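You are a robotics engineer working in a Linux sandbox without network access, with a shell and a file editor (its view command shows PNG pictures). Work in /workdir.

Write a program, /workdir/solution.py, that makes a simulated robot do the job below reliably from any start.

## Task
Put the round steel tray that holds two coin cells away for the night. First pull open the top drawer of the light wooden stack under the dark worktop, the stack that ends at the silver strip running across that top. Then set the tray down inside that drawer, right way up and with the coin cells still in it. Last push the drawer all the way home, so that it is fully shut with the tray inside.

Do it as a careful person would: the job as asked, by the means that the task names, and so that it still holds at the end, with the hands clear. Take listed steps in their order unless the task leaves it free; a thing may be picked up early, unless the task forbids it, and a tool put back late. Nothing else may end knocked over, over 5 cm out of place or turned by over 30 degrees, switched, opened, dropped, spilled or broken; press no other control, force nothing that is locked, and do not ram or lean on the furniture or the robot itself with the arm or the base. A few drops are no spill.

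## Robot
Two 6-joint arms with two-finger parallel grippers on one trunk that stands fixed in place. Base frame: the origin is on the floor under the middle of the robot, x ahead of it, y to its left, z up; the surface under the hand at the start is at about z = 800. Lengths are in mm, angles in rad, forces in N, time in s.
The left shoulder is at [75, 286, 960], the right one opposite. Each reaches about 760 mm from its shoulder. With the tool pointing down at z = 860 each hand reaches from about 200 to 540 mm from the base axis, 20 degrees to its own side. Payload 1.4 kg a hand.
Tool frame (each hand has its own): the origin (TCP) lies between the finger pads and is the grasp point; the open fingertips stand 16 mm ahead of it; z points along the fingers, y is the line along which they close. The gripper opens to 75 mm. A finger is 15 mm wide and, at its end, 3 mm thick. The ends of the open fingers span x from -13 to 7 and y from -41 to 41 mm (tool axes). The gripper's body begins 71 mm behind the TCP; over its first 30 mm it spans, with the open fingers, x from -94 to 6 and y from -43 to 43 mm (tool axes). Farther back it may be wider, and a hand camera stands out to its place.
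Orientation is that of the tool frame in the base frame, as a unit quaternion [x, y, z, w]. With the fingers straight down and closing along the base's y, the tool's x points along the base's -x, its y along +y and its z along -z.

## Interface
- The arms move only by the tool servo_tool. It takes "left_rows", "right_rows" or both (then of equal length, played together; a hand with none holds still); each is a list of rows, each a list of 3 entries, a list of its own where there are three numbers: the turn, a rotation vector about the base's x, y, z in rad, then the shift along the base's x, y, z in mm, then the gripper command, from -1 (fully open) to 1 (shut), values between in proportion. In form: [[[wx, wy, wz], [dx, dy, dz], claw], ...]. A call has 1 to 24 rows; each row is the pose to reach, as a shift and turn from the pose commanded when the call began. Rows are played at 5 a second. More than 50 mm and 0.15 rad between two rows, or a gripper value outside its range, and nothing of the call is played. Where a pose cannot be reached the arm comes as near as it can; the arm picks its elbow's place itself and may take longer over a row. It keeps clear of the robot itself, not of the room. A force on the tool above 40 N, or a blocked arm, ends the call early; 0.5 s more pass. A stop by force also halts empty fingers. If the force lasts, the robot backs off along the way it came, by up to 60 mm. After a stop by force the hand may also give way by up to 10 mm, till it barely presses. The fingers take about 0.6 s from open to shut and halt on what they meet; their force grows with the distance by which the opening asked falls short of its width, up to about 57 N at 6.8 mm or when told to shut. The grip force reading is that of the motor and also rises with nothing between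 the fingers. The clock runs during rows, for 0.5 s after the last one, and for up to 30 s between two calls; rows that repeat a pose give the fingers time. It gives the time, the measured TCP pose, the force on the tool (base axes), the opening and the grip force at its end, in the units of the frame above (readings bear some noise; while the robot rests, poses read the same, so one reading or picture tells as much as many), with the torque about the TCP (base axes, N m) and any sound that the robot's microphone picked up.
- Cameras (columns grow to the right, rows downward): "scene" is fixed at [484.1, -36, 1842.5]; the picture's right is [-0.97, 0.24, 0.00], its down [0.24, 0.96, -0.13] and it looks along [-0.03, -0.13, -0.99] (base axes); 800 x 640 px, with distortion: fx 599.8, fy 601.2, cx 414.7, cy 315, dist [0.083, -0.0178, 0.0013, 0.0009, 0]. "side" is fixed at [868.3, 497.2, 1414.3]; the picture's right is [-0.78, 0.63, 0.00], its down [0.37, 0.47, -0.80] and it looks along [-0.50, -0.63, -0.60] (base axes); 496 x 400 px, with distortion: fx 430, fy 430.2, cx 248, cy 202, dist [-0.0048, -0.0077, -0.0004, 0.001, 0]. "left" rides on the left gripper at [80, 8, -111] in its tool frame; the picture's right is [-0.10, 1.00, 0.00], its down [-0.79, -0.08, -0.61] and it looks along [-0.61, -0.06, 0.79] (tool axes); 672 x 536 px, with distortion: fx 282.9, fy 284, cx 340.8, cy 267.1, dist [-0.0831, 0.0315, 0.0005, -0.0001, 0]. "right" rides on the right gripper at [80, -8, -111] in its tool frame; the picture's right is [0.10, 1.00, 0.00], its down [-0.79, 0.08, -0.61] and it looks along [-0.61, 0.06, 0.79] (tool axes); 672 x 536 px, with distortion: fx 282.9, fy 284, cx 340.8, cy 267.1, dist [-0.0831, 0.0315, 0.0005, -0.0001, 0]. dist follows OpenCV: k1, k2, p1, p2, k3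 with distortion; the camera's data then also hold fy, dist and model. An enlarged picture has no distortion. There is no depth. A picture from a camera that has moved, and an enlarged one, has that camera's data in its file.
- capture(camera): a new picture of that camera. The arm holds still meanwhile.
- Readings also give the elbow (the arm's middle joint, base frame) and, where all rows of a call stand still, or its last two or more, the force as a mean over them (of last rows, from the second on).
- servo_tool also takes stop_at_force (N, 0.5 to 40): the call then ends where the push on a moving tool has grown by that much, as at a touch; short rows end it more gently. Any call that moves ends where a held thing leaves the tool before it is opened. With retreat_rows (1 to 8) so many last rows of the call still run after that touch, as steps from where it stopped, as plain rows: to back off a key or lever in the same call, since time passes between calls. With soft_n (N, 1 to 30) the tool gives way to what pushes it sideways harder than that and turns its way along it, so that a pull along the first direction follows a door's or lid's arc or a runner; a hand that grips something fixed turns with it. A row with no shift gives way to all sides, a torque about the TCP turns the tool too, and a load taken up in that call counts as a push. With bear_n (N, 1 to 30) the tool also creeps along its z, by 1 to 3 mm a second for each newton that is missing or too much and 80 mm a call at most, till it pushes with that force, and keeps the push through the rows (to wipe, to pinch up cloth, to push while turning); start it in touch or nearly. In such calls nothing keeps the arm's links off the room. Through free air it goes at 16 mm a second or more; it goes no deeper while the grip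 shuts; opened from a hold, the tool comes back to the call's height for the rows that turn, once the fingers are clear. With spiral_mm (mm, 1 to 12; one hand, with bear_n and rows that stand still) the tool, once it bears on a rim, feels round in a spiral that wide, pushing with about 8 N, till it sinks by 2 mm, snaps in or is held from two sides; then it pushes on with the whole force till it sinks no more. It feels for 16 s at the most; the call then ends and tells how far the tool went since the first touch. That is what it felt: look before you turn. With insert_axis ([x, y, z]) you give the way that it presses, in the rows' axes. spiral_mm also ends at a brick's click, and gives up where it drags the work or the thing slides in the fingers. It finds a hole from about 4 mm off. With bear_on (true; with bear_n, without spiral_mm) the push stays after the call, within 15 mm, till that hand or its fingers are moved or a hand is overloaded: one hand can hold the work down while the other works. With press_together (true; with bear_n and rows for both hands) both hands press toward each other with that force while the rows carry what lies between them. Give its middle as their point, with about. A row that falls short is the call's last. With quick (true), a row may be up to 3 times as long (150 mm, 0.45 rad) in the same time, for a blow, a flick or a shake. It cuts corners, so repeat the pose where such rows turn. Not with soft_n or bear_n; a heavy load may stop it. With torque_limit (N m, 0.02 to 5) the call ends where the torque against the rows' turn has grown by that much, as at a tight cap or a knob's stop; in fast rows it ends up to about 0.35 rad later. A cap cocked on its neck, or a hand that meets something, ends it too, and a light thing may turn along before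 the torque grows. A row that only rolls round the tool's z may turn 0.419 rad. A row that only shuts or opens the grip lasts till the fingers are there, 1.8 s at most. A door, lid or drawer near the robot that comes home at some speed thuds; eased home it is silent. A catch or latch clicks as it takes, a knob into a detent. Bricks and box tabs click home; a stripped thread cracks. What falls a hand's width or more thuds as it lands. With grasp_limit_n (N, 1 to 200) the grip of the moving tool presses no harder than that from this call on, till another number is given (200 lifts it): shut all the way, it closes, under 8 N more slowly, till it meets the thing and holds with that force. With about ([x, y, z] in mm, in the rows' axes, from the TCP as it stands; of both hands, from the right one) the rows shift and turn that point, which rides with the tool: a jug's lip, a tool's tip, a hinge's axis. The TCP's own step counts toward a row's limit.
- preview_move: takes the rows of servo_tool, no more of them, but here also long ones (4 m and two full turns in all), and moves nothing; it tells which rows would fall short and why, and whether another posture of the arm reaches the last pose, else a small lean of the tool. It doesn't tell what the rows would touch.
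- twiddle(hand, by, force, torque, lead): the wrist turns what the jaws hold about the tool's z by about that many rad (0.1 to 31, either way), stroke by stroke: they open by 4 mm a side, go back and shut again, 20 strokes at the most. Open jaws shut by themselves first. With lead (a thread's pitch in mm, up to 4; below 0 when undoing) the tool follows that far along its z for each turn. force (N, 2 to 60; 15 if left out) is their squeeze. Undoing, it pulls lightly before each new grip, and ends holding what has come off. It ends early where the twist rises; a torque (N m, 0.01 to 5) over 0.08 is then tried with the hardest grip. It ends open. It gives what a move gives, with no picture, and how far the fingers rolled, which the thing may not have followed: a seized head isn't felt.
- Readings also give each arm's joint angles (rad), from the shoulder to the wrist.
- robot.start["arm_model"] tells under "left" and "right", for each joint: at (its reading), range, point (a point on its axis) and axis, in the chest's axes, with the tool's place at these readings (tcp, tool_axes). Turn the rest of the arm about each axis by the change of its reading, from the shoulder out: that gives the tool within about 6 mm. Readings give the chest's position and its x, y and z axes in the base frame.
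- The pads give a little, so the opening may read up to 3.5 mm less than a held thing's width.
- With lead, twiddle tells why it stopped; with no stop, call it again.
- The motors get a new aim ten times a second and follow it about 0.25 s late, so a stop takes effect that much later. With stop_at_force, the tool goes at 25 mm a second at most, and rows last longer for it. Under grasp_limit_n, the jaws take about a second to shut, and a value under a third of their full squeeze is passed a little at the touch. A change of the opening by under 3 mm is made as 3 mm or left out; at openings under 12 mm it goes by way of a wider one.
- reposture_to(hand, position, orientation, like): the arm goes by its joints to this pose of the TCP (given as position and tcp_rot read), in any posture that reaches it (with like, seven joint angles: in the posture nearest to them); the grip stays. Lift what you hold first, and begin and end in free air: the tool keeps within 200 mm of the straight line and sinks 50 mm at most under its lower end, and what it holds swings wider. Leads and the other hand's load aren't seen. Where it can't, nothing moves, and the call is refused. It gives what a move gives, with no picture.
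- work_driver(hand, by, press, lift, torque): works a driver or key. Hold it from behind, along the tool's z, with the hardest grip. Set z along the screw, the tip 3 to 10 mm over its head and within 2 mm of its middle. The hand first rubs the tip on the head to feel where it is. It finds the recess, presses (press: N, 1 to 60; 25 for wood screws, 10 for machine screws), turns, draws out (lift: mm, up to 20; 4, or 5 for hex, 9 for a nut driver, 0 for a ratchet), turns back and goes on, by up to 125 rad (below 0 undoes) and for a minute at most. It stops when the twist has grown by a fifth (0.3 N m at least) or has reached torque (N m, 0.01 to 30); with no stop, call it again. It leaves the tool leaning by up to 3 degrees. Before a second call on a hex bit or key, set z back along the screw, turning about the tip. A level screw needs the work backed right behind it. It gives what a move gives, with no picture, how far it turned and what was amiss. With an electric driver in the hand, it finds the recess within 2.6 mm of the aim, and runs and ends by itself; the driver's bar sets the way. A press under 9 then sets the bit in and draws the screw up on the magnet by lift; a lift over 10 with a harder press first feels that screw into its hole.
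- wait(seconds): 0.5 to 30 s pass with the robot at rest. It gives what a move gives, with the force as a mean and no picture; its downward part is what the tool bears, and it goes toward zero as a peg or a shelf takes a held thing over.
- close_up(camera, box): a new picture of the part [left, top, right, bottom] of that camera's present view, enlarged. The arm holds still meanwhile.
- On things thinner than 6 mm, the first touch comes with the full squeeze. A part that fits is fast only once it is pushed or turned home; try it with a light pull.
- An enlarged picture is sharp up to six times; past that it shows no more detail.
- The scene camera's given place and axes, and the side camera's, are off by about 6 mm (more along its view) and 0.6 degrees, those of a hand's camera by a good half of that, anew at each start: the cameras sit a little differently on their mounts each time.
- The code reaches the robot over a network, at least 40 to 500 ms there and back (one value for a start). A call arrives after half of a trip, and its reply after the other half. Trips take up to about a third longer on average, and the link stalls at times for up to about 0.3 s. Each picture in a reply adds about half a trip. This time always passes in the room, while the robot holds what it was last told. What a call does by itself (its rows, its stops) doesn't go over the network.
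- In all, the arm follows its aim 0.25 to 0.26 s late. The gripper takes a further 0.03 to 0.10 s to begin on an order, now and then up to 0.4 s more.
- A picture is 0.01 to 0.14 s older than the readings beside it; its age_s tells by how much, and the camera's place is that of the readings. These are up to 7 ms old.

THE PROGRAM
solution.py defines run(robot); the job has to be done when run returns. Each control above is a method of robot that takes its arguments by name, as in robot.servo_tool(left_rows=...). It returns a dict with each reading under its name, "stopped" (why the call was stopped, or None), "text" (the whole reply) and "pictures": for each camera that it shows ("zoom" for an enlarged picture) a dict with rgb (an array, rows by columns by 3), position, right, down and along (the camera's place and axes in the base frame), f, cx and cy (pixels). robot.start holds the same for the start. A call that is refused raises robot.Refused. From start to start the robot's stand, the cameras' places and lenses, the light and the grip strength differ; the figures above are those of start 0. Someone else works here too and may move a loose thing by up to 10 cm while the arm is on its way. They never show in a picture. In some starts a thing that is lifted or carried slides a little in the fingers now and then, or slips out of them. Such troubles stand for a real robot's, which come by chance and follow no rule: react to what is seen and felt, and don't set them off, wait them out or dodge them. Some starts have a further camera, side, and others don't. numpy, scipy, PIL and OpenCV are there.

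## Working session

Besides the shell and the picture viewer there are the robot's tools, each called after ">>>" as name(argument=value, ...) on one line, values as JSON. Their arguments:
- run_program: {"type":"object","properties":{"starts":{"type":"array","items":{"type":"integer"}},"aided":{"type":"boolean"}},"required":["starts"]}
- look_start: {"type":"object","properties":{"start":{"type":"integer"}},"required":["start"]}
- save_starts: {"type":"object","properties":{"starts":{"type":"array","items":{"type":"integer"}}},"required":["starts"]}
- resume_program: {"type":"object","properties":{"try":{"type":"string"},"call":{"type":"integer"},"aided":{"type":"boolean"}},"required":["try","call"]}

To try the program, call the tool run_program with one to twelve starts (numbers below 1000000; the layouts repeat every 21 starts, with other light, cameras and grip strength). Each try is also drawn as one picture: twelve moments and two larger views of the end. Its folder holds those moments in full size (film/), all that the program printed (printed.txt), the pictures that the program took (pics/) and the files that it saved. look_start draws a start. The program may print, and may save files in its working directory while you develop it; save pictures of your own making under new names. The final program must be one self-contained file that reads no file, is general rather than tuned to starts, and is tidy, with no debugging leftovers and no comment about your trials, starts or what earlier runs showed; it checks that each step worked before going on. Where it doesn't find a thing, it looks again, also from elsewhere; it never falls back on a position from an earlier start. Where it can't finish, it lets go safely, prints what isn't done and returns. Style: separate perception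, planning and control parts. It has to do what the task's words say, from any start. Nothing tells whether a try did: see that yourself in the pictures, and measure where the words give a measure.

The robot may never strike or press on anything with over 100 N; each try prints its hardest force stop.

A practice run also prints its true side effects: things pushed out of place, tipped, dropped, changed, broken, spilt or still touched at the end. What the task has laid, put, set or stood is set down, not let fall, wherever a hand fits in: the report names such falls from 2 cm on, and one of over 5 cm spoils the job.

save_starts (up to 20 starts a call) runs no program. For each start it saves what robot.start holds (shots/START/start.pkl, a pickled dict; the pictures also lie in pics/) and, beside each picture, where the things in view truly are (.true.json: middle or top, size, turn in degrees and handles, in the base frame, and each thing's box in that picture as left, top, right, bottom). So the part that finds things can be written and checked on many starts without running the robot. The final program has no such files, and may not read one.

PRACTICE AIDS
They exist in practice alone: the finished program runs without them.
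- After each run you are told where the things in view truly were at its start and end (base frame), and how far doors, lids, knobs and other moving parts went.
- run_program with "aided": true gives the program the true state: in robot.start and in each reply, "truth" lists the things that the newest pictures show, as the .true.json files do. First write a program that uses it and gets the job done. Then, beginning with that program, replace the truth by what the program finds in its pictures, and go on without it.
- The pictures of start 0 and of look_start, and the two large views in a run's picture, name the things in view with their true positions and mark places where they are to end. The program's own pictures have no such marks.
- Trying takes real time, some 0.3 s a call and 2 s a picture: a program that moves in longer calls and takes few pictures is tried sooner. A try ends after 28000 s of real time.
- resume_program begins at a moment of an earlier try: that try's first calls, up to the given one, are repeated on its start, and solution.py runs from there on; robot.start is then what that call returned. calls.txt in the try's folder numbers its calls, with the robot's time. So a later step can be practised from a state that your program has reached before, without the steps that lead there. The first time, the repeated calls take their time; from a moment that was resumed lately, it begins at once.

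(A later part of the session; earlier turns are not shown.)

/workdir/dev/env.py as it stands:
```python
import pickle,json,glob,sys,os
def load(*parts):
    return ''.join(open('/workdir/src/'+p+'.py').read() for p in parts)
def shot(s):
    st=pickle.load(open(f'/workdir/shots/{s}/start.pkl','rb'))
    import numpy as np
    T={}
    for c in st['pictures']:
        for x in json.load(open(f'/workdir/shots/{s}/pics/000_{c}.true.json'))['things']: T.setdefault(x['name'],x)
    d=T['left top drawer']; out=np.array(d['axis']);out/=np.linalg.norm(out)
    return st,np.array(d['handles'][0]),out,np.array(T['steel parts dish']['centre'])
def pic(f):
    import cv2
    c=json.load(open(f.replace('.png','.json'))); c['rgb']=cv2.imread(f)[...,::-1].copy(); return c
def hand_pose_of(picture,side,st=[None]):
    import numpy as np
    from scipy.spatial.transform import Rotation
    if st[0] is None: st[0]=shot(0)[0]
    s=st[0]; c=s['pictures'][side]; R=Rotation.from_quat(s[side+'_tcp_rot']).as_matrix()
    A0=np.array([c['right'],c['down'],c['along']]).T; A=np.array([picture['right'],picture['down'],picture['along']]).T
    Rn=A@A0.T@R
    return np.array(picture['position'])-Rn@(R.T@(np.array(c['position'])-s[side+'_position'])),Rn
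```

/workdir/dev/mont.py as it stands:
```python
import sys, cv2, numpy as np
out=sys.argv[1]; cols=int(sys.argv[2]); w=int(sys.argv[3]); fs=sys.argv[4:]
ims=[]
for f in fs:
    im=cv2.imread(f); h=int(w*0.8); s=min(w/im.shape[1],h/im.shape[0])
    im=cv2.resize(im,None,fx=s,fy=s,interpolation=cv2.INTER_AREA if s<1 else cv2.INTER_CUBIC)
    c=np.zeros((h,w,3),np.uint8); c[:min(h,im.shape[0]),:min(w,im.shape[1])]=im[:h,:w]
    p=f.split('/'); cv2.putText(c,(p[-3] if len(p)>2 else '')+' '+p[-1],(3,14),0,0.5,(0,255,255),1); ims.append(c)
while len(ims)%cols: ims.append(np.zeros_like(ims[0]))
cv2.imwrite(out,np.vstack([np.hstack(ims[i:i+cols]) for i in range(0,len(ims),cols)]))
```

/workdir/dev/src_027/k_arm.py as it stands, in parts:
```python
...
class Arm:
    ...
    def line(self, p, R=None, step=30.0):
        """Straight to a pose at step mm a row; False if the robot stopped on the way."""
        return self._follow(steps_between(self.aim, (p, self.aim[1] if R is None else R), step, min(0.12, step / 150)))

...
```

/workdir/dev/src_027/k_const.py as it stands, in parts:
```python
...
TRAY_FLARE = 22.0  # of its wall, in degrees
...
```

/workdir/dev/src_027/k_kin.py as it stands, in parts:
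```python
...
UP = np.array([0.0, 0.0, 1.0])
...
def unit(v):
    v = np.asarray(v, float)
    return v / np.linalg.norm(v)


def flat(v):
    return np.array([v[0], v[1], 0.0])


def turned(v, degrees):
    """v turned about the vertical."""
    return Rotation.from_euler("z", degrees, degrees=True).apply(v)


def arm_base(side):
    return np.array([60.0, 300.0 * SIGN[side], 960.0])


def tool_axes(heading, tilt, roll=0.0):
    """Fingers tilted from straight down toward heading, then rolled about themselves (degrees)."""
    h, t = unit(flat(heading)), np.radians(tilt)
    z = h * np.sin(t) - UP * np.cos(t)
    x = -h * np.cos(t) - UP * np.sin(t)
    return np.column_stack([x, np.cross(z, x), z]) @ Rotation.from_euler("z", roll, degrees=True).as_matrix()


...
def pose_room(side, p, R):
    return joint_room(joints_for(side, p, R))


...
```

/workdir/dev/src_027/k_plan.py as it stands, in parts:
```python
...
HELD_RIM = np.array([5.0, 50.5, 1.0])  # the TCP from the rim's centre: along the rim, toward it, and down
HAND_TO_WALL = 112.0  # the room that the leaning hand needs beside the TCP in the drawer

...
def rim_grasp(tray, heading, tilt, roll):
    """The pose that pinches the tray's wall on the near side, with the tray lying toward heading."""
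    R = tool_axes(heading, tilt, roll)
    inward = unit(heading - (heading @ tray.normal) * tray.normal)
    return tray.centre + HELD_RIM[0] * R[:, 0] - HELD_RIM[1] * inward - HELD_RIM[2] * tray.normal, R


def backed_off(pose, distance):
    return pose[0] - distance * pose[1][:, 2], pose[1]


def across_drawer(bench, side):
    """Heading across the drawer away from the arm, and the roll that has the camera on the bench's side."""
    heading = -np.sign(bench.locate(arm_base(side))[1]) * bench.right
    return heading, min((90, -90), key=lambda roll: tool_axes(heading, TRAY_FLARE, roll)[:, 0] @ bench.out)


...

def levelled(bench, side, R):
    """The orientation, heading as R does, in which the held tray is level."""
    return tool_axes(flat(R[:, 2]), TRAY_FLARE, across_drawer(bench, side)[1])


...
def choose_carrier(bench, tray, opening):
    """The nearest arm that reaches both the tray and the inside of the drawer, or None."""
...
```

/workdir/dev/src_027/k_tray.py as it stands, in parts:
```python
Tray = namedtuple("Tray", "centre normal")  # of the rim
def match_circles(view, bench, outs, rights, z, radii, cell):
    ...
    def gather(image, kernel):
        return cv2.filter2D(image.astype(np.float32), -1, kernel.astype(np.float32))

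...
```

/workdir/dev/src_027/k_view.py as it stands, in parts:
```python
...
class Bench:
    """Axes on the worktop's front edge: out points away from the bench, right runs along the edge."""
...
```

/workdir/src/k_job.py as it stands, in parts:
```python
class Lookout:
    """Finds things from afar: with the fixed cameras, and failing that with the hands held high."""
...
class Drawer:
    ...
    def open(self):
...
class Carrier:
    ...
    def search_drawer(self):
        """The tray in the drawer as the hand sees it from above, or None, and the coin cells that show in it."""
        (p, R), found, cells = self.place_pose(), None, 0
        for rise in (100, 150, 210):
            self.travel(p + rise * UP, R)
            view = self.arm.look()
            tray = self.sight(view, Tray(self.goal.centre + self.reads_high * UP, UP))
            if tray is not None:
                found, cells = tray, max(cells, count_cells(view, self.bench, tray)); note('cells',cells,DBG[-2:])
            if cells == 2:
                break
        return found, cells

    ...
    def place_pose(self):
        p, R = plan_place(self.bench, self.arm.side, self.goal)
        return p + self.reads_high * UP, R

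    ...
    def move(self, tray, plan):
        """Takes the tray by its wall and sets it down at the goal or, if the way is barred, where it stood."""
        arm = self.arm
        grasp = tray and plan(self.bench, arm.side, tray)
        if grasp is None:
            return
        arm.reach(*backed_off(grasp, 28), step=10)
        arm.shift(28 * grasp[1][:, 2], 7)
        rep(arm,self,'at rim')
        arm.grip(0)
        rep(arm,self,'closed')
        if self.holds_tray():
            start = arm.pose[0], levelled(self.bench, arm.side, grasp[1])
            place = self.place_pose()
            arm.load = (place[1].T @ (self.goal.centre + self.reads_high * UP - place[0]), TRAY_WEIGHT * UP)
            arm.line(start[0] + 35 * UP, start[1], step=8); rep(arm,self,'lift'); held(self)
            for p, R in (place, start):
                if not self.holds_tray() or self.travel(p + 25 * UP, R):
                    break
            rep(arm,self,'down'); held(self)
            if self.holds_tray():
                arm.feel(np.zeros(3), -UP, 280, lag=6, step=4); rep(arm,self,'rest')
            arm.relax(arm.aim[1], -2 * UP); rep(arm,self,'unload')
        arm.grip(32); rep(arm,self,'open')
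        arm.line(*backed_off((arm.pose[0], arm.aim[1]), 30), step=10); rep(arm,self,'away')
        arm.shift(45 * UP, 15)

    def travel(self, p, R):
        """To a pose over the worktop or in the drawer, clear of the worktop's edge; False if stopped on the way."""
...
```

```bash
cd /workdir/runs; for s in 27 38; do grep -v "feel " 028_start$s/log.txt | cut -c1-190 | sed -n '/at rim/,/prepush/p' | grep -v "sight"; echo; done; grep -h "# cells" 02[678]_start*/log.txt | sed 's/np.float32//g' | tr '\n' ' '; echo; for s in 28 35; do ls 028_start$s/pics | tail -8 | tr '\n' ' '; done
```

```text
at rim  121.0 aim [-137.8   -5.8  839.3] at [-137.4   -4.9  837.8] F [ 6.7  9.6 -0.9] gap 40.0 q3 0.69 op 341 [344.8] [([-164, -51, 815], 0)]  
closed  123.8 aim [-137.8   -5.8  839.3] at [-138.9   -5.8  837.8] F [0.9 1.3 0.5] gap 3.0 q3 0.70 op 341 [344.8] [([-166, -55, 815], 1)]  
lift    125.5 aim [-138.9   -5.8  872.8] at [-138.1   -3.3  868.5] F [ 8.3 12.6 -4.1] gap 3.0 q3 0.56 op 341 [344.8] [([-165, -52, 843], 3)]  
    # held (([-0.2, -1.5,  2.6]), ([-2. , -0.5,  0.2]))
    ! right 129.1 stopped in row 6 (right hand): the held thing left the tool; the commanded pose is now the | []
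down    129.1 aim [-54.9   8.4 889.2] at [-54.9   8.4 889.2] F [-0.8 -0.3 -0.5] gap 0.0 q3 1.38 op 341 [344.8] [([-111, -28, 815], 0)] stopped in row 6 (right hand): the held thing left the 
    # held None
unload  130.4 aim [-54.9   8.4 887.2] at [-55.1   7.9 886.3] F [2.3 3.1 0.2] gap 0.0 q3 1.39 op 341 [344.8] [([-111, -28, 815], 0)]  
open    131.9 aim [-54.9   8.4 887.2] at [-55.4   7.4 886.5] F [-0.5  0.5  1.2] gap 32.1 q3 1.39 op 341 [344.8] [([-111, -28, 815], 0)]  
away    133.2 aim [-49.2  19.5 913.3] at [-47.9  20.6 912.2] F [-1.6 -0.9 -1.1] gap 32.1 q3 1.41 op 341 [344.8] [([-111, -28, 815], 0)]  
    # candidate [-104.  -18.  830.] 0.6579229
at rim  153.1 aim [-87.3  19.3 834.1] at [-87.   20.6 833.6] F [2.2 3.3 1. ] gap 40.0 q3 1.25 op 341 [344.8] [([-111, -28, 815], 0)]  
closed  155.9 aim [-87.3  19.3 834.1] at [-87.1  19.3 833.9] F [2.8 5.4 0.5] gap 3.5 q3 1.24 op 341 [344.8] [([-111, -29, 816], 1)]  
lift    157.6 aim [-87.1  19.3 868.9] at [-86.6  21.1 867. ] F [ 0.4 -0.2 -5.3] gap 3.5 q3 1.18 op 341 [344.8] [([-110, -27, 846], 2)]  
    # held (([ 0.6,  1.7, -5.6]), ([-2.7, -0.3,  0.1]))
    ! right 161.1 stopped in row 8 (right hand): the held thing left the tool; the commanded pose is now the | []
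down    161.1 aim [ 24.4  29.3 889. ] at [ 24.4  29.3 889. ] F [-1.8 -2.3 -0.7] gap 0.0 q3 1.74 op 341 [344.8] [([-25, -1, 815], 0)] stopped in row 8 (right hand): the held thing left the to
    # held None
unload  162.3 aim [ 24.4  29.3 887. ] at [ 23.7  29.1 887.6] F [0.7 2.8 1.5] gap 0.0 q3 1.74 op 341 [344.8] [([-25, -1, 815], 0)]  
open    163.8 aim [ 24.4  29.3 887. ] at [ 24.   29.4 886.8] F [-0.8  0.1  1.2] gap 32.1 q3 1.74 op 341 [344.8] [([-25, -1, 815], 0)]  
away    165.1 aim [ 28.4  42.4 913.5] at [ 28.1  42.9 913.6] F [-0.7 -3.7 -0.9] gap 32.1 q3 1.75 op 341 [344.8] [([-25, -1, 815], 0)]  
over    169.3 aim [146.8  69.5 956. ] at [146.4  68.8 956.3] F [-0.6 -3.3  0.4] gap 32.1 q3 1.81 op 341 [344.8] [([-25, -1, 815], 0)]  
    # candidate [-20.   8. 830.] 0.5795481
at rim  200.6 aim [ -8.9  55.2 839. ] at [ -7.   55.6 837.3] F [1.9 5.  0.2] gap 40.0 q3 1.72 op 341 [344.8] [([-25, -1, 815], 0)]  
closed  203.3 aim [ -8.9  55.2 839. ] at [ -7.7  53.1 838.5] F [1.6 3.2 1.3] gap 2.7 q3 1.71 op 341 [344.8] [([-26, -2, 815], 0)]  
lift    205.1 aim [ -7.7  53.1 873.5] at [ -6.3  55.1 871. ] F [-0.4  0.1 -5.2] gap 2.7 q3 1.65 op 341 [344.8] [([-25, 2, 843], 3)]  
    # held (([0.6, 2.5, 0.7]), ([-3.7, -2.1,  1. ]))
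over    210.6 aim [147.3  69.9 870.4] at [146.3  73.3 871. ] F [-0.  -2.  -3.7] gap 2.7 q3 2.05 op 341 [344.8] [([158, 18, 844], 3)]  
down    215.2 aim [146.8  69.5 654.2] at [147.6  70.2 654.8] F [-0.1  2.1  0.1] gap 2.7 q3 2.14 op 341 [344.8] [([158, 15, 629], 3)]  
    # held (([-1.6,  1.4,  6.3]), ([-2.3, -1.9,  0.8]))
rest    222.9 aim [147.4  71.8 622.2] at [146.1  66.2 629.2] F [0.7 0.6 6.2] gap 2.4 q3 2.10 op 341 [344.8] [([157, 9, 606], 2)]  
unload  224.0 aim [146.1  66.2 627.2] at [146.8  65.4 629.9] F [0.6 2.  0.2] gap 2.4 q3 2.08 op 341 [344.8] [([156, 8, 606], 2)]  
open    225.5 aim [146.1  66.2 627.2] at [146.4  63.8 630.3] F [-0.2 -0.5 -0.2] gap 32.4 q3 2.07 op 341 [344.8] [([155, 9, 605], 0)]  
away    227.0 aim [146.4  75.  658.1] at [148.   75.7 656.5] F [ 0.1 -3.4 -5.3] gap 32.4 q3 2.16 op 341 [344.8] [([155, 9, 605], 0)]  
    # cells 2 [np.float32(0.39794335), np.float32(0.20676906)]
prepush 248.3 aim [ 350.5 -150.   720. ] at [ 350.6 -150.3  713. ] F [1.6 0.2 4.1] gap 0.0 q3 2.36 op 341 [344.8] []  

at rim  115.0 aim [-139.2  -29.1  847.4] at [-140.2  -28.8  847.6] F [2.1 4.1 0.5] gap 40.1 q3 0.94 op 340 [344.1] [([-165, -65, 815], 0)]  
closed  117.9 aim [-139.2  -29.1  847.4] at [-138.5  -31.6  849. ] F [1.  1.1 0.9] gap 3.6 q3 0.93 op 340 [344.1] [([-167, -71, 817], 3)]  
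    ! right 120.0 stopped in row 6 (right hand): the held thing left the tool; the commanded pose is now the | []
lift    120.0 aim [-143.2  -38.6  892.2] at [-143.2  -38.6  892.2] F [ 0.3  0.4 -0.2] gap 0.0 q3 0.80 op 340 [344.1] [([-167, -76, 815], 0)] stopped in row 6 (right hand): the held thing lef
    # held None
down    120.0 aim [-143.2  -38.6  892.2] at [-143.2  -38.6  892.2] F [ 0.3  0.4 -0.2] gap 0.0 q3 0.80 op 340 [344.1] [([-167, -76, 815], 0)] stopped in row 6 (right hand): the held thing lef
    # held None
unload  121.4 aim [-143.2  -38.6  890.2] at [-143.3  -39.2  889.6] F [-2.8 -5.8  0.9] gap 0.0 q3 0.81 op 340 [344.1] [([-167, -76, 815], 0)]  
open    123.1 aim [-143.2  -38.6  890.2] at [-142.8  -38.5  889.2] F [ 1.6  3.8 -0.2] gap 31.9 q3 0.81 op 340 [344.1] [([-167, -76, 815], 0)]  
away    124.4 aim [-136.   -28.1  916.5] at [-135.6  -28.2  916.4] F [-5.  -7.6  1.2] gap 31.9 q3 0.85 op 340 [344.1] [([-167, -76, 815], 0)]  
    # candidate [-158.  -60.  830.] 0.6213085
at rim  148.4 aim [-139.1  -35.1  840. ] at [-140.   -35.   839.1] F [ 3.1  8.7 -0.2] gap 40.1 q3 0.91 op 340 [344.1] [([-167, -76, 815], 0)]  
closed  151.3 aim [-139.1  -35.1  840. ] at [-140.8  -41.5  843.1] F [1.5 2.8 0.4] gap 4.2 q3 0.90 op 340 [344.1] [([-169, -80, 817], 4)]  
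lift    153.0 aim [-140.8  -41.5  878.1] at [-140.8  -41.8  881.9] F [ 4.6  9.7 -4.5] gap 4.2 q3 0.71 op 340 [344.1] [([-168, -79, 853], 5)]  
    # held (([2.2, 0.4, 1.2]), ([-1. , -2.6,  1.1]))
over    159.3 aim [146.8  73.2 878. ] at [145.8  69.6 882.1] F [ 0.7 -2.1 -0.7] gap 4.2 q3 2.09 op 340 [344.1] [([143, 30, 853], 4)]  
down    163.9 aim [146.5  69.5 657.5] at [146.8  69.  657.3] F [0.6 2.6 0.8] gap 3.4 q3 2.19 op 340 [344.1] [([142, 30, 628], 4)]  
    # held None
rest    171.2 aim [146.8  72.7 625.5] at [146.5  63.6 633.2] F [0.4 4.2 1.6] gap 3.4 q3 2.16 op 340 [344.1] [([140, 23, 606], 2)]  
unload  172.5 aim [146.5  63.6 631.2] at [146.7  62.8 634.2] F [0.3 4.2 1.2] gap 3.4 q3 2.13 op 340 [344.1] [([140, 23, 607], 3)]  
open    174.0 aim [146.5  63.6 631.2] at [146.   61.3 635. ] F [ 0.8  0.5 -0.8] gap 32.5 q3 2.13 op 340 [344.1] [([139, 24, 605], 0)]  
away    175.4 aim [146.   72.5 662.8] at [145.5  73.7 662.7] F [ 0.1 -2.3 -5.9] gap 32.5 q3 2.21 op 340 [344.1] [([139, 24, 605], 0)]  
    # cells 2 [np.float32(0.50676036), np.float32(0.4227153)]
prepush 194.9 aim [ 351.9 -149.6  719.9] at [ 350.  -148.8  714.3] F [-1.1  0.7 -3.4] gap 0.0 q3 2.45 op 340 [344.1] []  

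    # cells 2 [(0.25921303), (0.21051447)]     # cells 2 [(0.5003886), (0.20535779)]     # cells 2 [(0.42202818), (0.20373303)]     # cells 2 [(0.47812575), (0.36667156)]     # cells 2 [(0.4729757), (0.40073532)]     # cells 2 [(0.41541666), (0.32028395)]     # cells 2 [(0.3158741), (0.2211802)]     # cells 2 [(0.43350828), (0.25896934)]     # cells 2 [(0.4529421), (0.23133965)]     # cells 2 [(0.29261506), (0.2290409)]     # cells 2 [(0.45736083), (0.32813776)]     # cells 2 [(0.43066907), (0.42556065)]     # cells 2 [(0.46655798), (0.2982871)]     # cells 2 [(0.3995501), (0.30898896)]     # cells 2 [(0.354306), (0.20708665)]     # cells 2 [(0.45477146), (0.3209458)]     # cells 2 [(0.39794335), (0.20676906)]     # cells 1 [(0.21728581), (0.064239025)]     # cells 1 [(0.22275573), (0.13021167)]     # cells 1 [(0.3659738), (0.14936277)]     # cells 2 [(0.4804172), (0.33684906)]     # cells 2 [(0.28975967), (0.230116)]     # cells 2 [(0.4046504), (0.31762463)]     # cells 1 [(0.21800496), (0.10148087)]     # cells 1 [(0.31832606), (0.12893896)]     # cells 1 [(0.32889634), (0.11981628)]     # cells 2 [(0.3707827), (0.28395218)]     # cells 2 [(0.5512309), (0.3245581)]     # cells 2 [(0.50676036), (0.4227153)]     # cells 2 [(0.45892707), (0.3315844)] 
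126_left.json 126_left.png 140_left.json 140_left.png 142_left.json 142_left.png 146_left.json 146_left.png 127_left.json 127_left.png 142_left.json 142_left.png 147_left.json 147_left.png 151_left.json 151_left.png 
```

```bash
cd /workdir; python3 dev/mont.py /tmp/m.png 3 600 runs/028_start28/pics/{140,142,146}_left.png runs/028_start35/pics/{142,147,151}_left.png; cat dev/t_cells.py
```

```text
import sys; sys.path.insert(0,'/workdir/dev')
from env import *
DBG=[]
def note(*a): pass
exec(load('head','k_const','k_kin','k_view','k_lip')+open('/tmp/k_tray2.py').read())
np.set_printoptions(precision=2,suppress=True,linewidth=200)
V=[]
LO,HI,AR=0,8,0.5
for run in sorted(glob.glob('runs/02[1-9]_start*')):
    s=int(run.split('start')[1])
    if s>=40 or not os.path.exists(run+'/log.txt') or 'away' not in open(run+'/log.txt').read(): continue
    st,H,out,dish=shot(s); b=Bench(H+2*out,out); side='left' if out[1]<0 else 'right'
    fs=sorted(glob.glob(f'{run}/pics/*_{side}.png'))[1:]
    for f,z,box in ((fs[0],830,((-300,0),(-200,200))),(fs[-1],620,((60,240),(-100,100)))):
        P=pic(f); v=View(P,hand_pose_of(P,side),30)
        sc,t=find_tray(v,b,*box,z); V.append((v,b,fit_rim(v,t,z>700)))
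for LO,HI,AR,FAINT in product((0,1,2),(4,5,6),(0,0.25,0.5),(0.04,0.02)):
    S=np.array([count_cells(*x) for x in V])
    print(LO,HI,AR,FAINT,'true',np.sort(S[:,1])[:3],'false',np.sort(S[:,2])[-3:],'margin %.2f'%(S[:,1].min()-S[:,2].max()))
LO,HI,AR,FAINT=0,8,0.5,0.04
ims=[]
for v,b,t in [V[i] for i in (1,3,6,7,9,20,21,25)]:
    out,right,z=b.locate(t.centre-13*t.normal)
    pts,score=match_circles(v,b,(out-45,out+45),(right-45,right+45),z,(8.8,11.2),1.0,0.04)
    tones,_=v.sample(pts); g=tones[...,0]; g=(g-np.percentile(g,3))/(np.percentile(g,99)-np.percentile(g,3))
    ims.append(np.vstack([np.clip(g,0,1),np.clip(score*2.5,0,1)]))
cv2.imwrite('pics/m.png',cv2.resize(255*np.hstack(ims),None,fx=2.2,fy=2.2))
```

View /tmp/m.png

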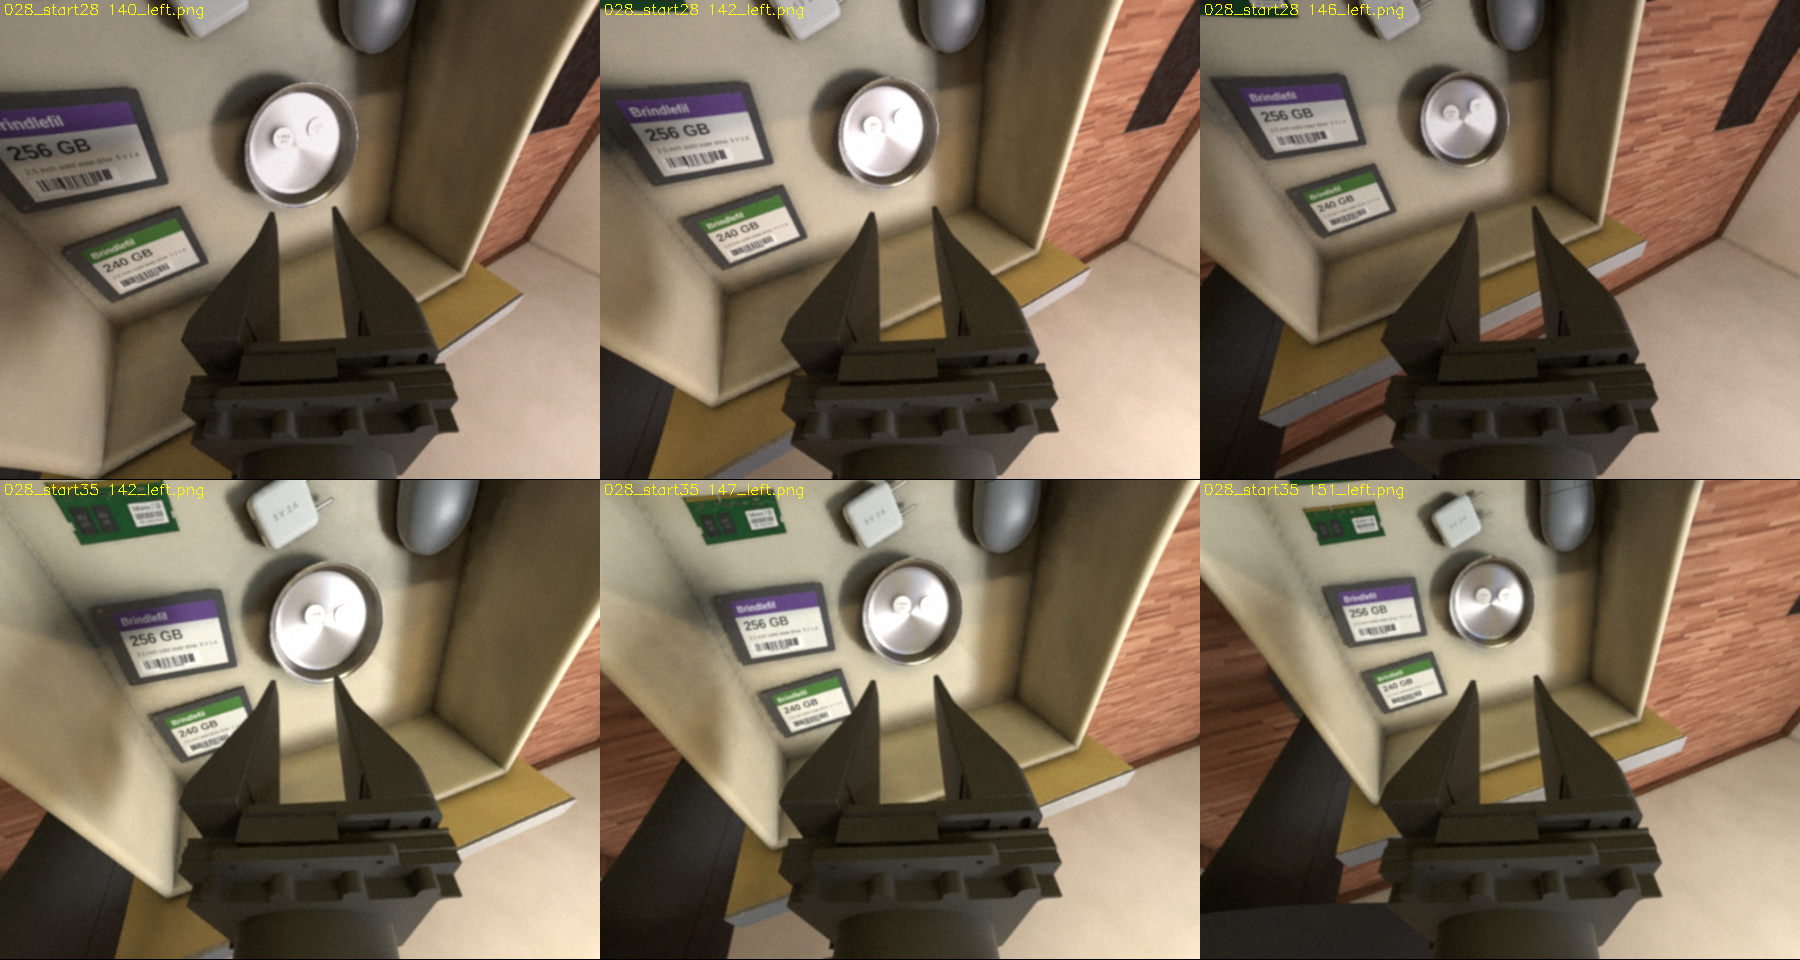

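```bash
cd /workdir; python3 - <<'E'
p='/workdir/src/k_job.py'; s=open(p).read()
s=s.replace("""        (p, R), found, cells = self.place_pose(), None, 0
        for rise in (100, 150, 210):
            self.travel(p + rise * UP, R)
""","""        (p, R), found, cells = self.place_pose(), None, 0
        across = across_drawer(self.bench, self.arm.side)[0]
        for rise, aside in ((100, 0), (170, 90), (210, -60)):  # glare on the steel can hide a cell from one side
            self.travel(p + rise * UP + aside * across, R)
""")
s=s.replace("""            start = arm.pose[0], levelled(self.bench, arm.side, grasp[1])
            place = self.place_pose()
""","""            start, place = plan_lift(self.bench, arm.side, arm.pose[0], grasp[1]), self.place_pose()
""")
s=s.replace("arm.line(start[0] + 35 * UP, start[1], step=8)","arm.line(start[0] + LIFT * UP, start[1], step=8)")
open(p,'w').write(s)
p='/workdir/src/k_plan.py'; s=open(p).read()
s=s.replace('''def levelled(bench, side, R):
    """The orientation, heading as R does, in which the held tray is level."""
    return tool_axes(flat(R[:, 2]), TRAY_FLARE, across_drawer(bench, side)[1])
''','''def plan_lift(bench, side, p, R):
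    """The pose at p, heading as R does, that holds the tray as level as the arm can while it lifts."""
    for tilt in np.arange(TRAY_FLARE, 59, 3):
        level = tool_axes(flat(R[:, 2]), tilt, across_drawer(bench, side)[1])
        if pose_room(side, p + LIFT * UP, level) > -0.1:
            return p, level
    return p, R
''')
s=s.replace('''HAND_TO_WALL = 112.0''','''LIFT = 35.0
HAND_TO_WALL = 112.0''')
open(p,'w').write(s)
E
cat > dev/extra.py <<'E'


_pg=plan_grasp
def plan_grasp(bench, side, tray):
    roll = across_drawer(bench, side)[1]
    for tilt, swerve in product(np.arange(43, 59, 3), (0, 15, -15)):
        pose = rim_grasp(tray, turned(unit(flat(tray.centre - arm_base(side))), swerve), tilt, roll)
        if all(pose_room(side, *backed_off(pose, distance)) > 0.03 for distance in (0, 60)):
            return pose
    return None
def plan_lift(bench,side,p,R): return p,R
_tc=Lookout.tray_candidates
def tc(self,bench):
    for t in _tc(self,bench):
        yield Tray(t.centre+np.array([70.,-70,0]),t.normal)
Lookout.tray_candidates=tc
_cc=count_cells
def count_cells(*a):
    note('count',_cc(*a),DBG[-2:]); return 1
E
sh dev/build.sh ../dev/extra.py; python3 - <<'E'
import sys; sys.path.insert(0,'/workdir/dev')
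from env import *
DBG=[]
def note(*a): pass
exec(load('head','k_const','k_kin','k_view','k_lip','k_tray','k_plan'))
for s in (0,1,2):
    st,H,out,dish=shot(s); b=Bench(H-10*out,out)
    print(s)
    for do in (-100,-70,-35,0,50,100,135):
        row=[]
        for dr in (-100,-50,0,50,100):
            t=Tray(dish+15*UP+do*b.out+dr*b.right,UP); side=choose_carrier(b,t,340)
            if side is None: row.append('none'); continue
            g=plan_grasp(b,side,t); l=plan_lift(b,side,*g)
            row.append('%s %2.0f/%2.0f'%(side[0],np.degrees(np.arccos(-g[1][2,2])),np.degrees(np.arccos(-l[1][2,2]))))
        print(do,row)
E
```

```text
0
-100 ['none', 'r 49/49', 'r 37/37', 'r 28/31', 'r 22/22']
-70 ['r 55/55', 'r 43/43', 'r 31/31', 'r 22/22', 'r 22/22']
-35 ['r 46/46', 'r 37/37', 'r 25/25', 'r 22/22', 'r 22/22']
0 ['r 43/43', 'r 31/31', 'r 22/22', 'r 22/22', 'r 22/22']
50 ['r 34/34', 'r 22/25', 'r 22/22', 'r 22/22', 'r 22/22']
100 ['r 28/28', 'r 22/22', 'r 22/22', 'r 22/22', 'r 22/22']
135 ['r 25/28', 'r 22/22', 'r 22/22', 'r 22/22', 'r 22/22']
1
-100 ['l 22/22', 'l 22/22', 'l 28/28', 'l 37/37', 'l 49/49']
-70 ['l 22/22', 'l 22/22', 'l 22/25', 'l 34/34', 'l 46/46']
-35 ['l 22/22', 'l 22/22', 'l 22/22', 'l 28/28', 'l 40/40']
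0 ['l 22/22', 'l 22/22', 'l 22/22', 'l 22/25', 'l 34/34']
50 ['l 22/22', 'l 22/22', 'l 22/22', 'l 22/22', 'l 28/28']
100 ['l 22/22', 'l 22/22', 'l 22/22', 'l 22/22', 'l 22/25']
135 ['l 22/22', 'l 22/22', 'l 22/22', 'l 22/22', 'l 22/22']
2
-100 ['r 49/49', 'r 37/37', 'r 28/28', 'r 22/22', 'r 22/22']
-70 ['r 46/46', 'r 34/34', 'r 22/25', 'r 22/22', 'r 22/22']
-35 ['r 40/40', 'r 28/28', 'r 22/22', 'r 22/22', 'r 22/22']
0 ['r 34/34', 'r 22/25', 'r 22/22', 'r 22/22', 'r 22/22']
50 ['r 28/28', 'r 22/22', 'r 22/22', 'r 22/22', 'r 22/22']
100 ['r 22/25', 'r 22/22', 'r 22/22', 'r 22/22', 'r 22/22']
135 ['r 22/22', 'r 22/22', 'r 22/22', 'r 22/22', 'r 22/22']
```

>>> run_program(starts=[21,28,35,32], aided=true)

```text
start 21: the program ran to its end; ended at 272 s after 198 calls; force stops 0; side effects: coin cell tipped; picture: runs/029_start21/film.png
truly, at the start (base frame, mm): left top drawer middle [687.0, -260.0, 635.0], slid to 0.0 (shut 0.0, open 360.0); steel parts dish middle [707.0, -212.0, 815.0], turned -135.0 degrees; cooling fan middle [370.0, -826.0, 814.0], turned to -0.0 degrees (shut 0.0, open 360.0)
truly, at the end (base frame, mm): left top drawer middle [687.0, -260.0, 635.0], slid to -0.0 (shut 0.0, open 360.0); steel parts dish middle [704.0, -278.0, 605.0], turned -96.0 degrees; cooling fan middle [370.0, -826.0, 814.0], turned to -0.0 degrees (shut 0.0, open 360.0)
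truly, parts that move: left top drawer slides from 0 (shut) to 360 (open) mm: 0 at the start, 0 to 342.4 on the way, -0 at the end; cooling fan turns from 0 (shut) to 360 (open) degrees: -0 at the start, -0 to -0 on the way, -0 at the end; far left top drawer slides from 0 (shut) to 360 (open) mm: 0 at the start, 0 to 0 on the way, 0 at the end; left second drawer slides from 0 (shut) to 360 (open) mm: 0 at the start, 0 to 0 on the way, 0 at the end; old laptop lid turns from 0 (shut) to 130 (open) degrees: -0 at the start, -0 to -0 on the way, -0 at the end
    ! left 83.4  | ["left hand out of reach, approached as far as the arm can: row 1 (row 1: the arm can't take that pose from this posture; short by 0.0 mm and 0.07 rad)"]
    ! right 158.9  | ['right hand out of reach, approached as far as the arm can: row 13 (row 13: joint 6 at its end (1 is at the shoulder); short by 6.0 mm and 0.035 rad)']
    ! right 160.6  | ['right hand out of reach, approached as far as the arm can: row 1 (row 1: joint 6 at its end (1 is at the shoulder); short by 19.0 mm and 0.087 rad)']
    ! right 162.2  | ['right hand out of reach, approached as far as the arm can: row 1 (row 1: joint 6 at its end (1 is at the shoulder); short by 14.0 mm and 0.105 rad)']
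Not sure: both coin cells could not be made out in the tray

start 28: the program ran to its end; ended at 225 s after 162 calls; force stops 0; side effects: coin cell tipped; picture: runs/029_start28/film.png
truly, at the start (base frame, mm): left top drawer middle [720.0, 156.0, 635.0], slid to 0.0 (shut 0.0, open 360.0); steel parts dish middle [672.0, 177.0, 815.0], turned -45.0 degrees; 480 GB drive middle [498.0, 654.0, 805.0], turned -41.0 degrees; 8 GB memory module middle [417.0, 728.0, 803.0], turned -51.0 degrees; antistatic pad middle [523.0, 679.0, 801.0], turned -45.0 degrees; far left top drawer middle [390.0, 486.0, 635.0], slid to 0.0 (shut 0.0, open 360.0); used 120 GB drive middle [587.0, 580.0, 805.0], turned 41.0 degrees; laptop battery pack middle [557.0, 741.0, 811.0], turned -43.0 degrees
truly, at the end (base frame, mm): left top drawer middle [720.0, 156.0, 635.0], slid to -0.0 (shut 0.0, open 360.0); steel parts dish middle [754.0, 128.0, 605.0], turned -66.0 degrees; 8 GB memory module middle [417.0, 728.0, 803.0], turned -51.0 degrees; 480 GB drive middle [498.0, 654.0, 805.0], turned -41.0 degrees; far left top drawer middle [390.0, 486.0, 635.0], slid to 0.0 (shut 0.0, open 360.0); antistatic pad middle [523.0, 679.0, 801.0], turned -45.0 degrees; used 120 GB drive middle [587.0, 580.0, 805.0], turned 41.0 degrees
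truly, parts that move: left top drawer slides from 0 (shut) to 360 (open) mm: 0 at the start, 0 to 334.3 on the way, -0 at the end; far left top drawer slides from 0 (shut) to 360 (open) mm: 0 at the start, 0 to 0 on the way, 0 at the end; left second drawer slides from 0 (shut) to 360 (open) mm: 0 at the start, 0 to 0 on the way, 0 at the end
    ! left 156.9  | ["left hand out of reach, approached as far as the arm can: row 5 (row 5: the arm can't take that pose from this posture; short by 16.0 mm and 0.0 rad)"]
Not sure: both coin cells could not be made out in the tray
    ! right 205.0  | ['heard: thud']

start 35: the program ran to its end; ended at 256 s after 168 calls; force stops 0; side effects: none; picture: runs/029_start35/film.png
truly, at the start (base frame, mm): left top drawer middle [720.0, 156.0, 635.0], slid to 0.0 (shut 0.0, open 360.0); steel parts dish middle [672.0, 177.0, 815.0], turned -45.0 degrees; 480 GB drive middle [498.0, 654.0, 805.0], turned -41.0 degrees; 8 GB memory module middle [417.0, 728.0, 803.0], turned -51.0 degrees; antistatic pad middle [523.0, 679.0, 801.0], turned -45.0 degrees; used 120 GB drive middle [587.0, 580.0, 805.0], turned 41.0 degrees; far left top drawer middle [390.0, 486.0, 635.0], slid to 0.0 (shut 0.0, open 360.0)
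truly, at the end (base frame, mm): left top drawer middle [720.0, 156.0, 635.0], slid to -0.0 (shut 0.0, open 360.0); steel parts dish middle [730.0, 181.0, 605.0], turned -84.0 degrees; 8 GB memory module middle [417.0, 728.0, 803.0], turned -51.0 degrees; 480 GB drive middle [498.0, 654.0, 805.0], turned -41.0 degrees; far left top drawer middle [390.0, 486.0, 635.0], slid to 0.0 (shut 0.0, open 360.0); antistatic pad middle [523.0, 679.0, 801.0], turned -45.0 degrees; used 120 GB drive middle [587.0, 580.0, 805.0], turned 41.0 degrees
truly, parts that move: left top drawer slides from 0 (shut) to 360 (open) mm: 0 at the start, 0 to 342.4 on the way, -0 at the end; far left top drawer slides from 0 (shut) to 360 (open) mm: 0 at the start, 0 to 0 on the way, 0 at the end; left second drawer slides from 0 (shut) to 360 (open) mm: 0 at the start, 0 to 0 on the way, 0 at the end; old laptop lid turns from 0 (shut) to 130 (open) degrees: -0 at the start, -0 to -0 on the way, -0 at the end
    ! left 176.5  | ["left hand out of reach, approached as far as the arm can: row 6 (row 6: the arm can't take that pose from this posture; short by 15.0 mm and 0.017 rad)"]
Not sure: both coin cells could not be made out in the tray

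start 32: the program ran to its end; ended at 216 s after 166 calls; force stops 0; side effects: coin cell tipped; coin cell tipped; picture: runs/029_start32/film.png
truly, at the start (base frame, mm): left top drawer middle [651.0, -225.0, 635.0], slid to 0.0 (shut 0.0, open 360.0); steel parts dish middle [672.0, -177.0, 815.0], turned -135.0 degrees; cooling fan middle [335.0, -791.0, 814.0], turned to -0.0 degrees (shut 0.0, open 360.0); usb board middle [480.0, -727.0, 803.0], turned 84.0 degrees; clock battery middle [433.0, -806.0, 819.0], turned -130.0 degrees; clock battery lead middle [425.0, -835.0, 818.0]
truly, at the end (base frame, mm): left top drawer middle [651.0, -225.0, 635.0], slid to -0.0 (shut 0.0, open 360.0); steel parts dish middle [646.0, -227.0, 605.0], turned -100.0 degrees; cooling fan middle [335.0, -791.0, 814.0], turned to -0.0 degrees (shut 0.0, open 360.0); usb board middle [480.0, -727.0, 803.0], turned 84.0 degrees; clock battery middle [433.0, -806.0, 819.0], turned -130.0 degrees; opened laptop middle [288.0, -897.0, 814.0], turned -130.0 degrees
truly, parts that move: left top drawer slides from 0 (shut) to 360 (open) mm: 0 at the start, 0 to 342.9 on the way, -0 at the end; cooling fan turns from 0 (shut) to 360 (open) degrees: -0 at the start, -0 to -0 on the way, -0 at the end; far left top drawer slides from 0 (shut) to 360 (open) mm: 0 at the start, 0 to 0 on the way, 0 at the end; left second drawer slides from 0 (shut) to 360 (open) mm: 0 at the start, 0 to 0 on the way, 0 at the end; old laptop lid turns from 0 (shut) to 130 (open) degrees: -0 at the start, -0 to -0 on the way, -0 at the end
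Not sure: both coin cells could not be made out in the tray
```

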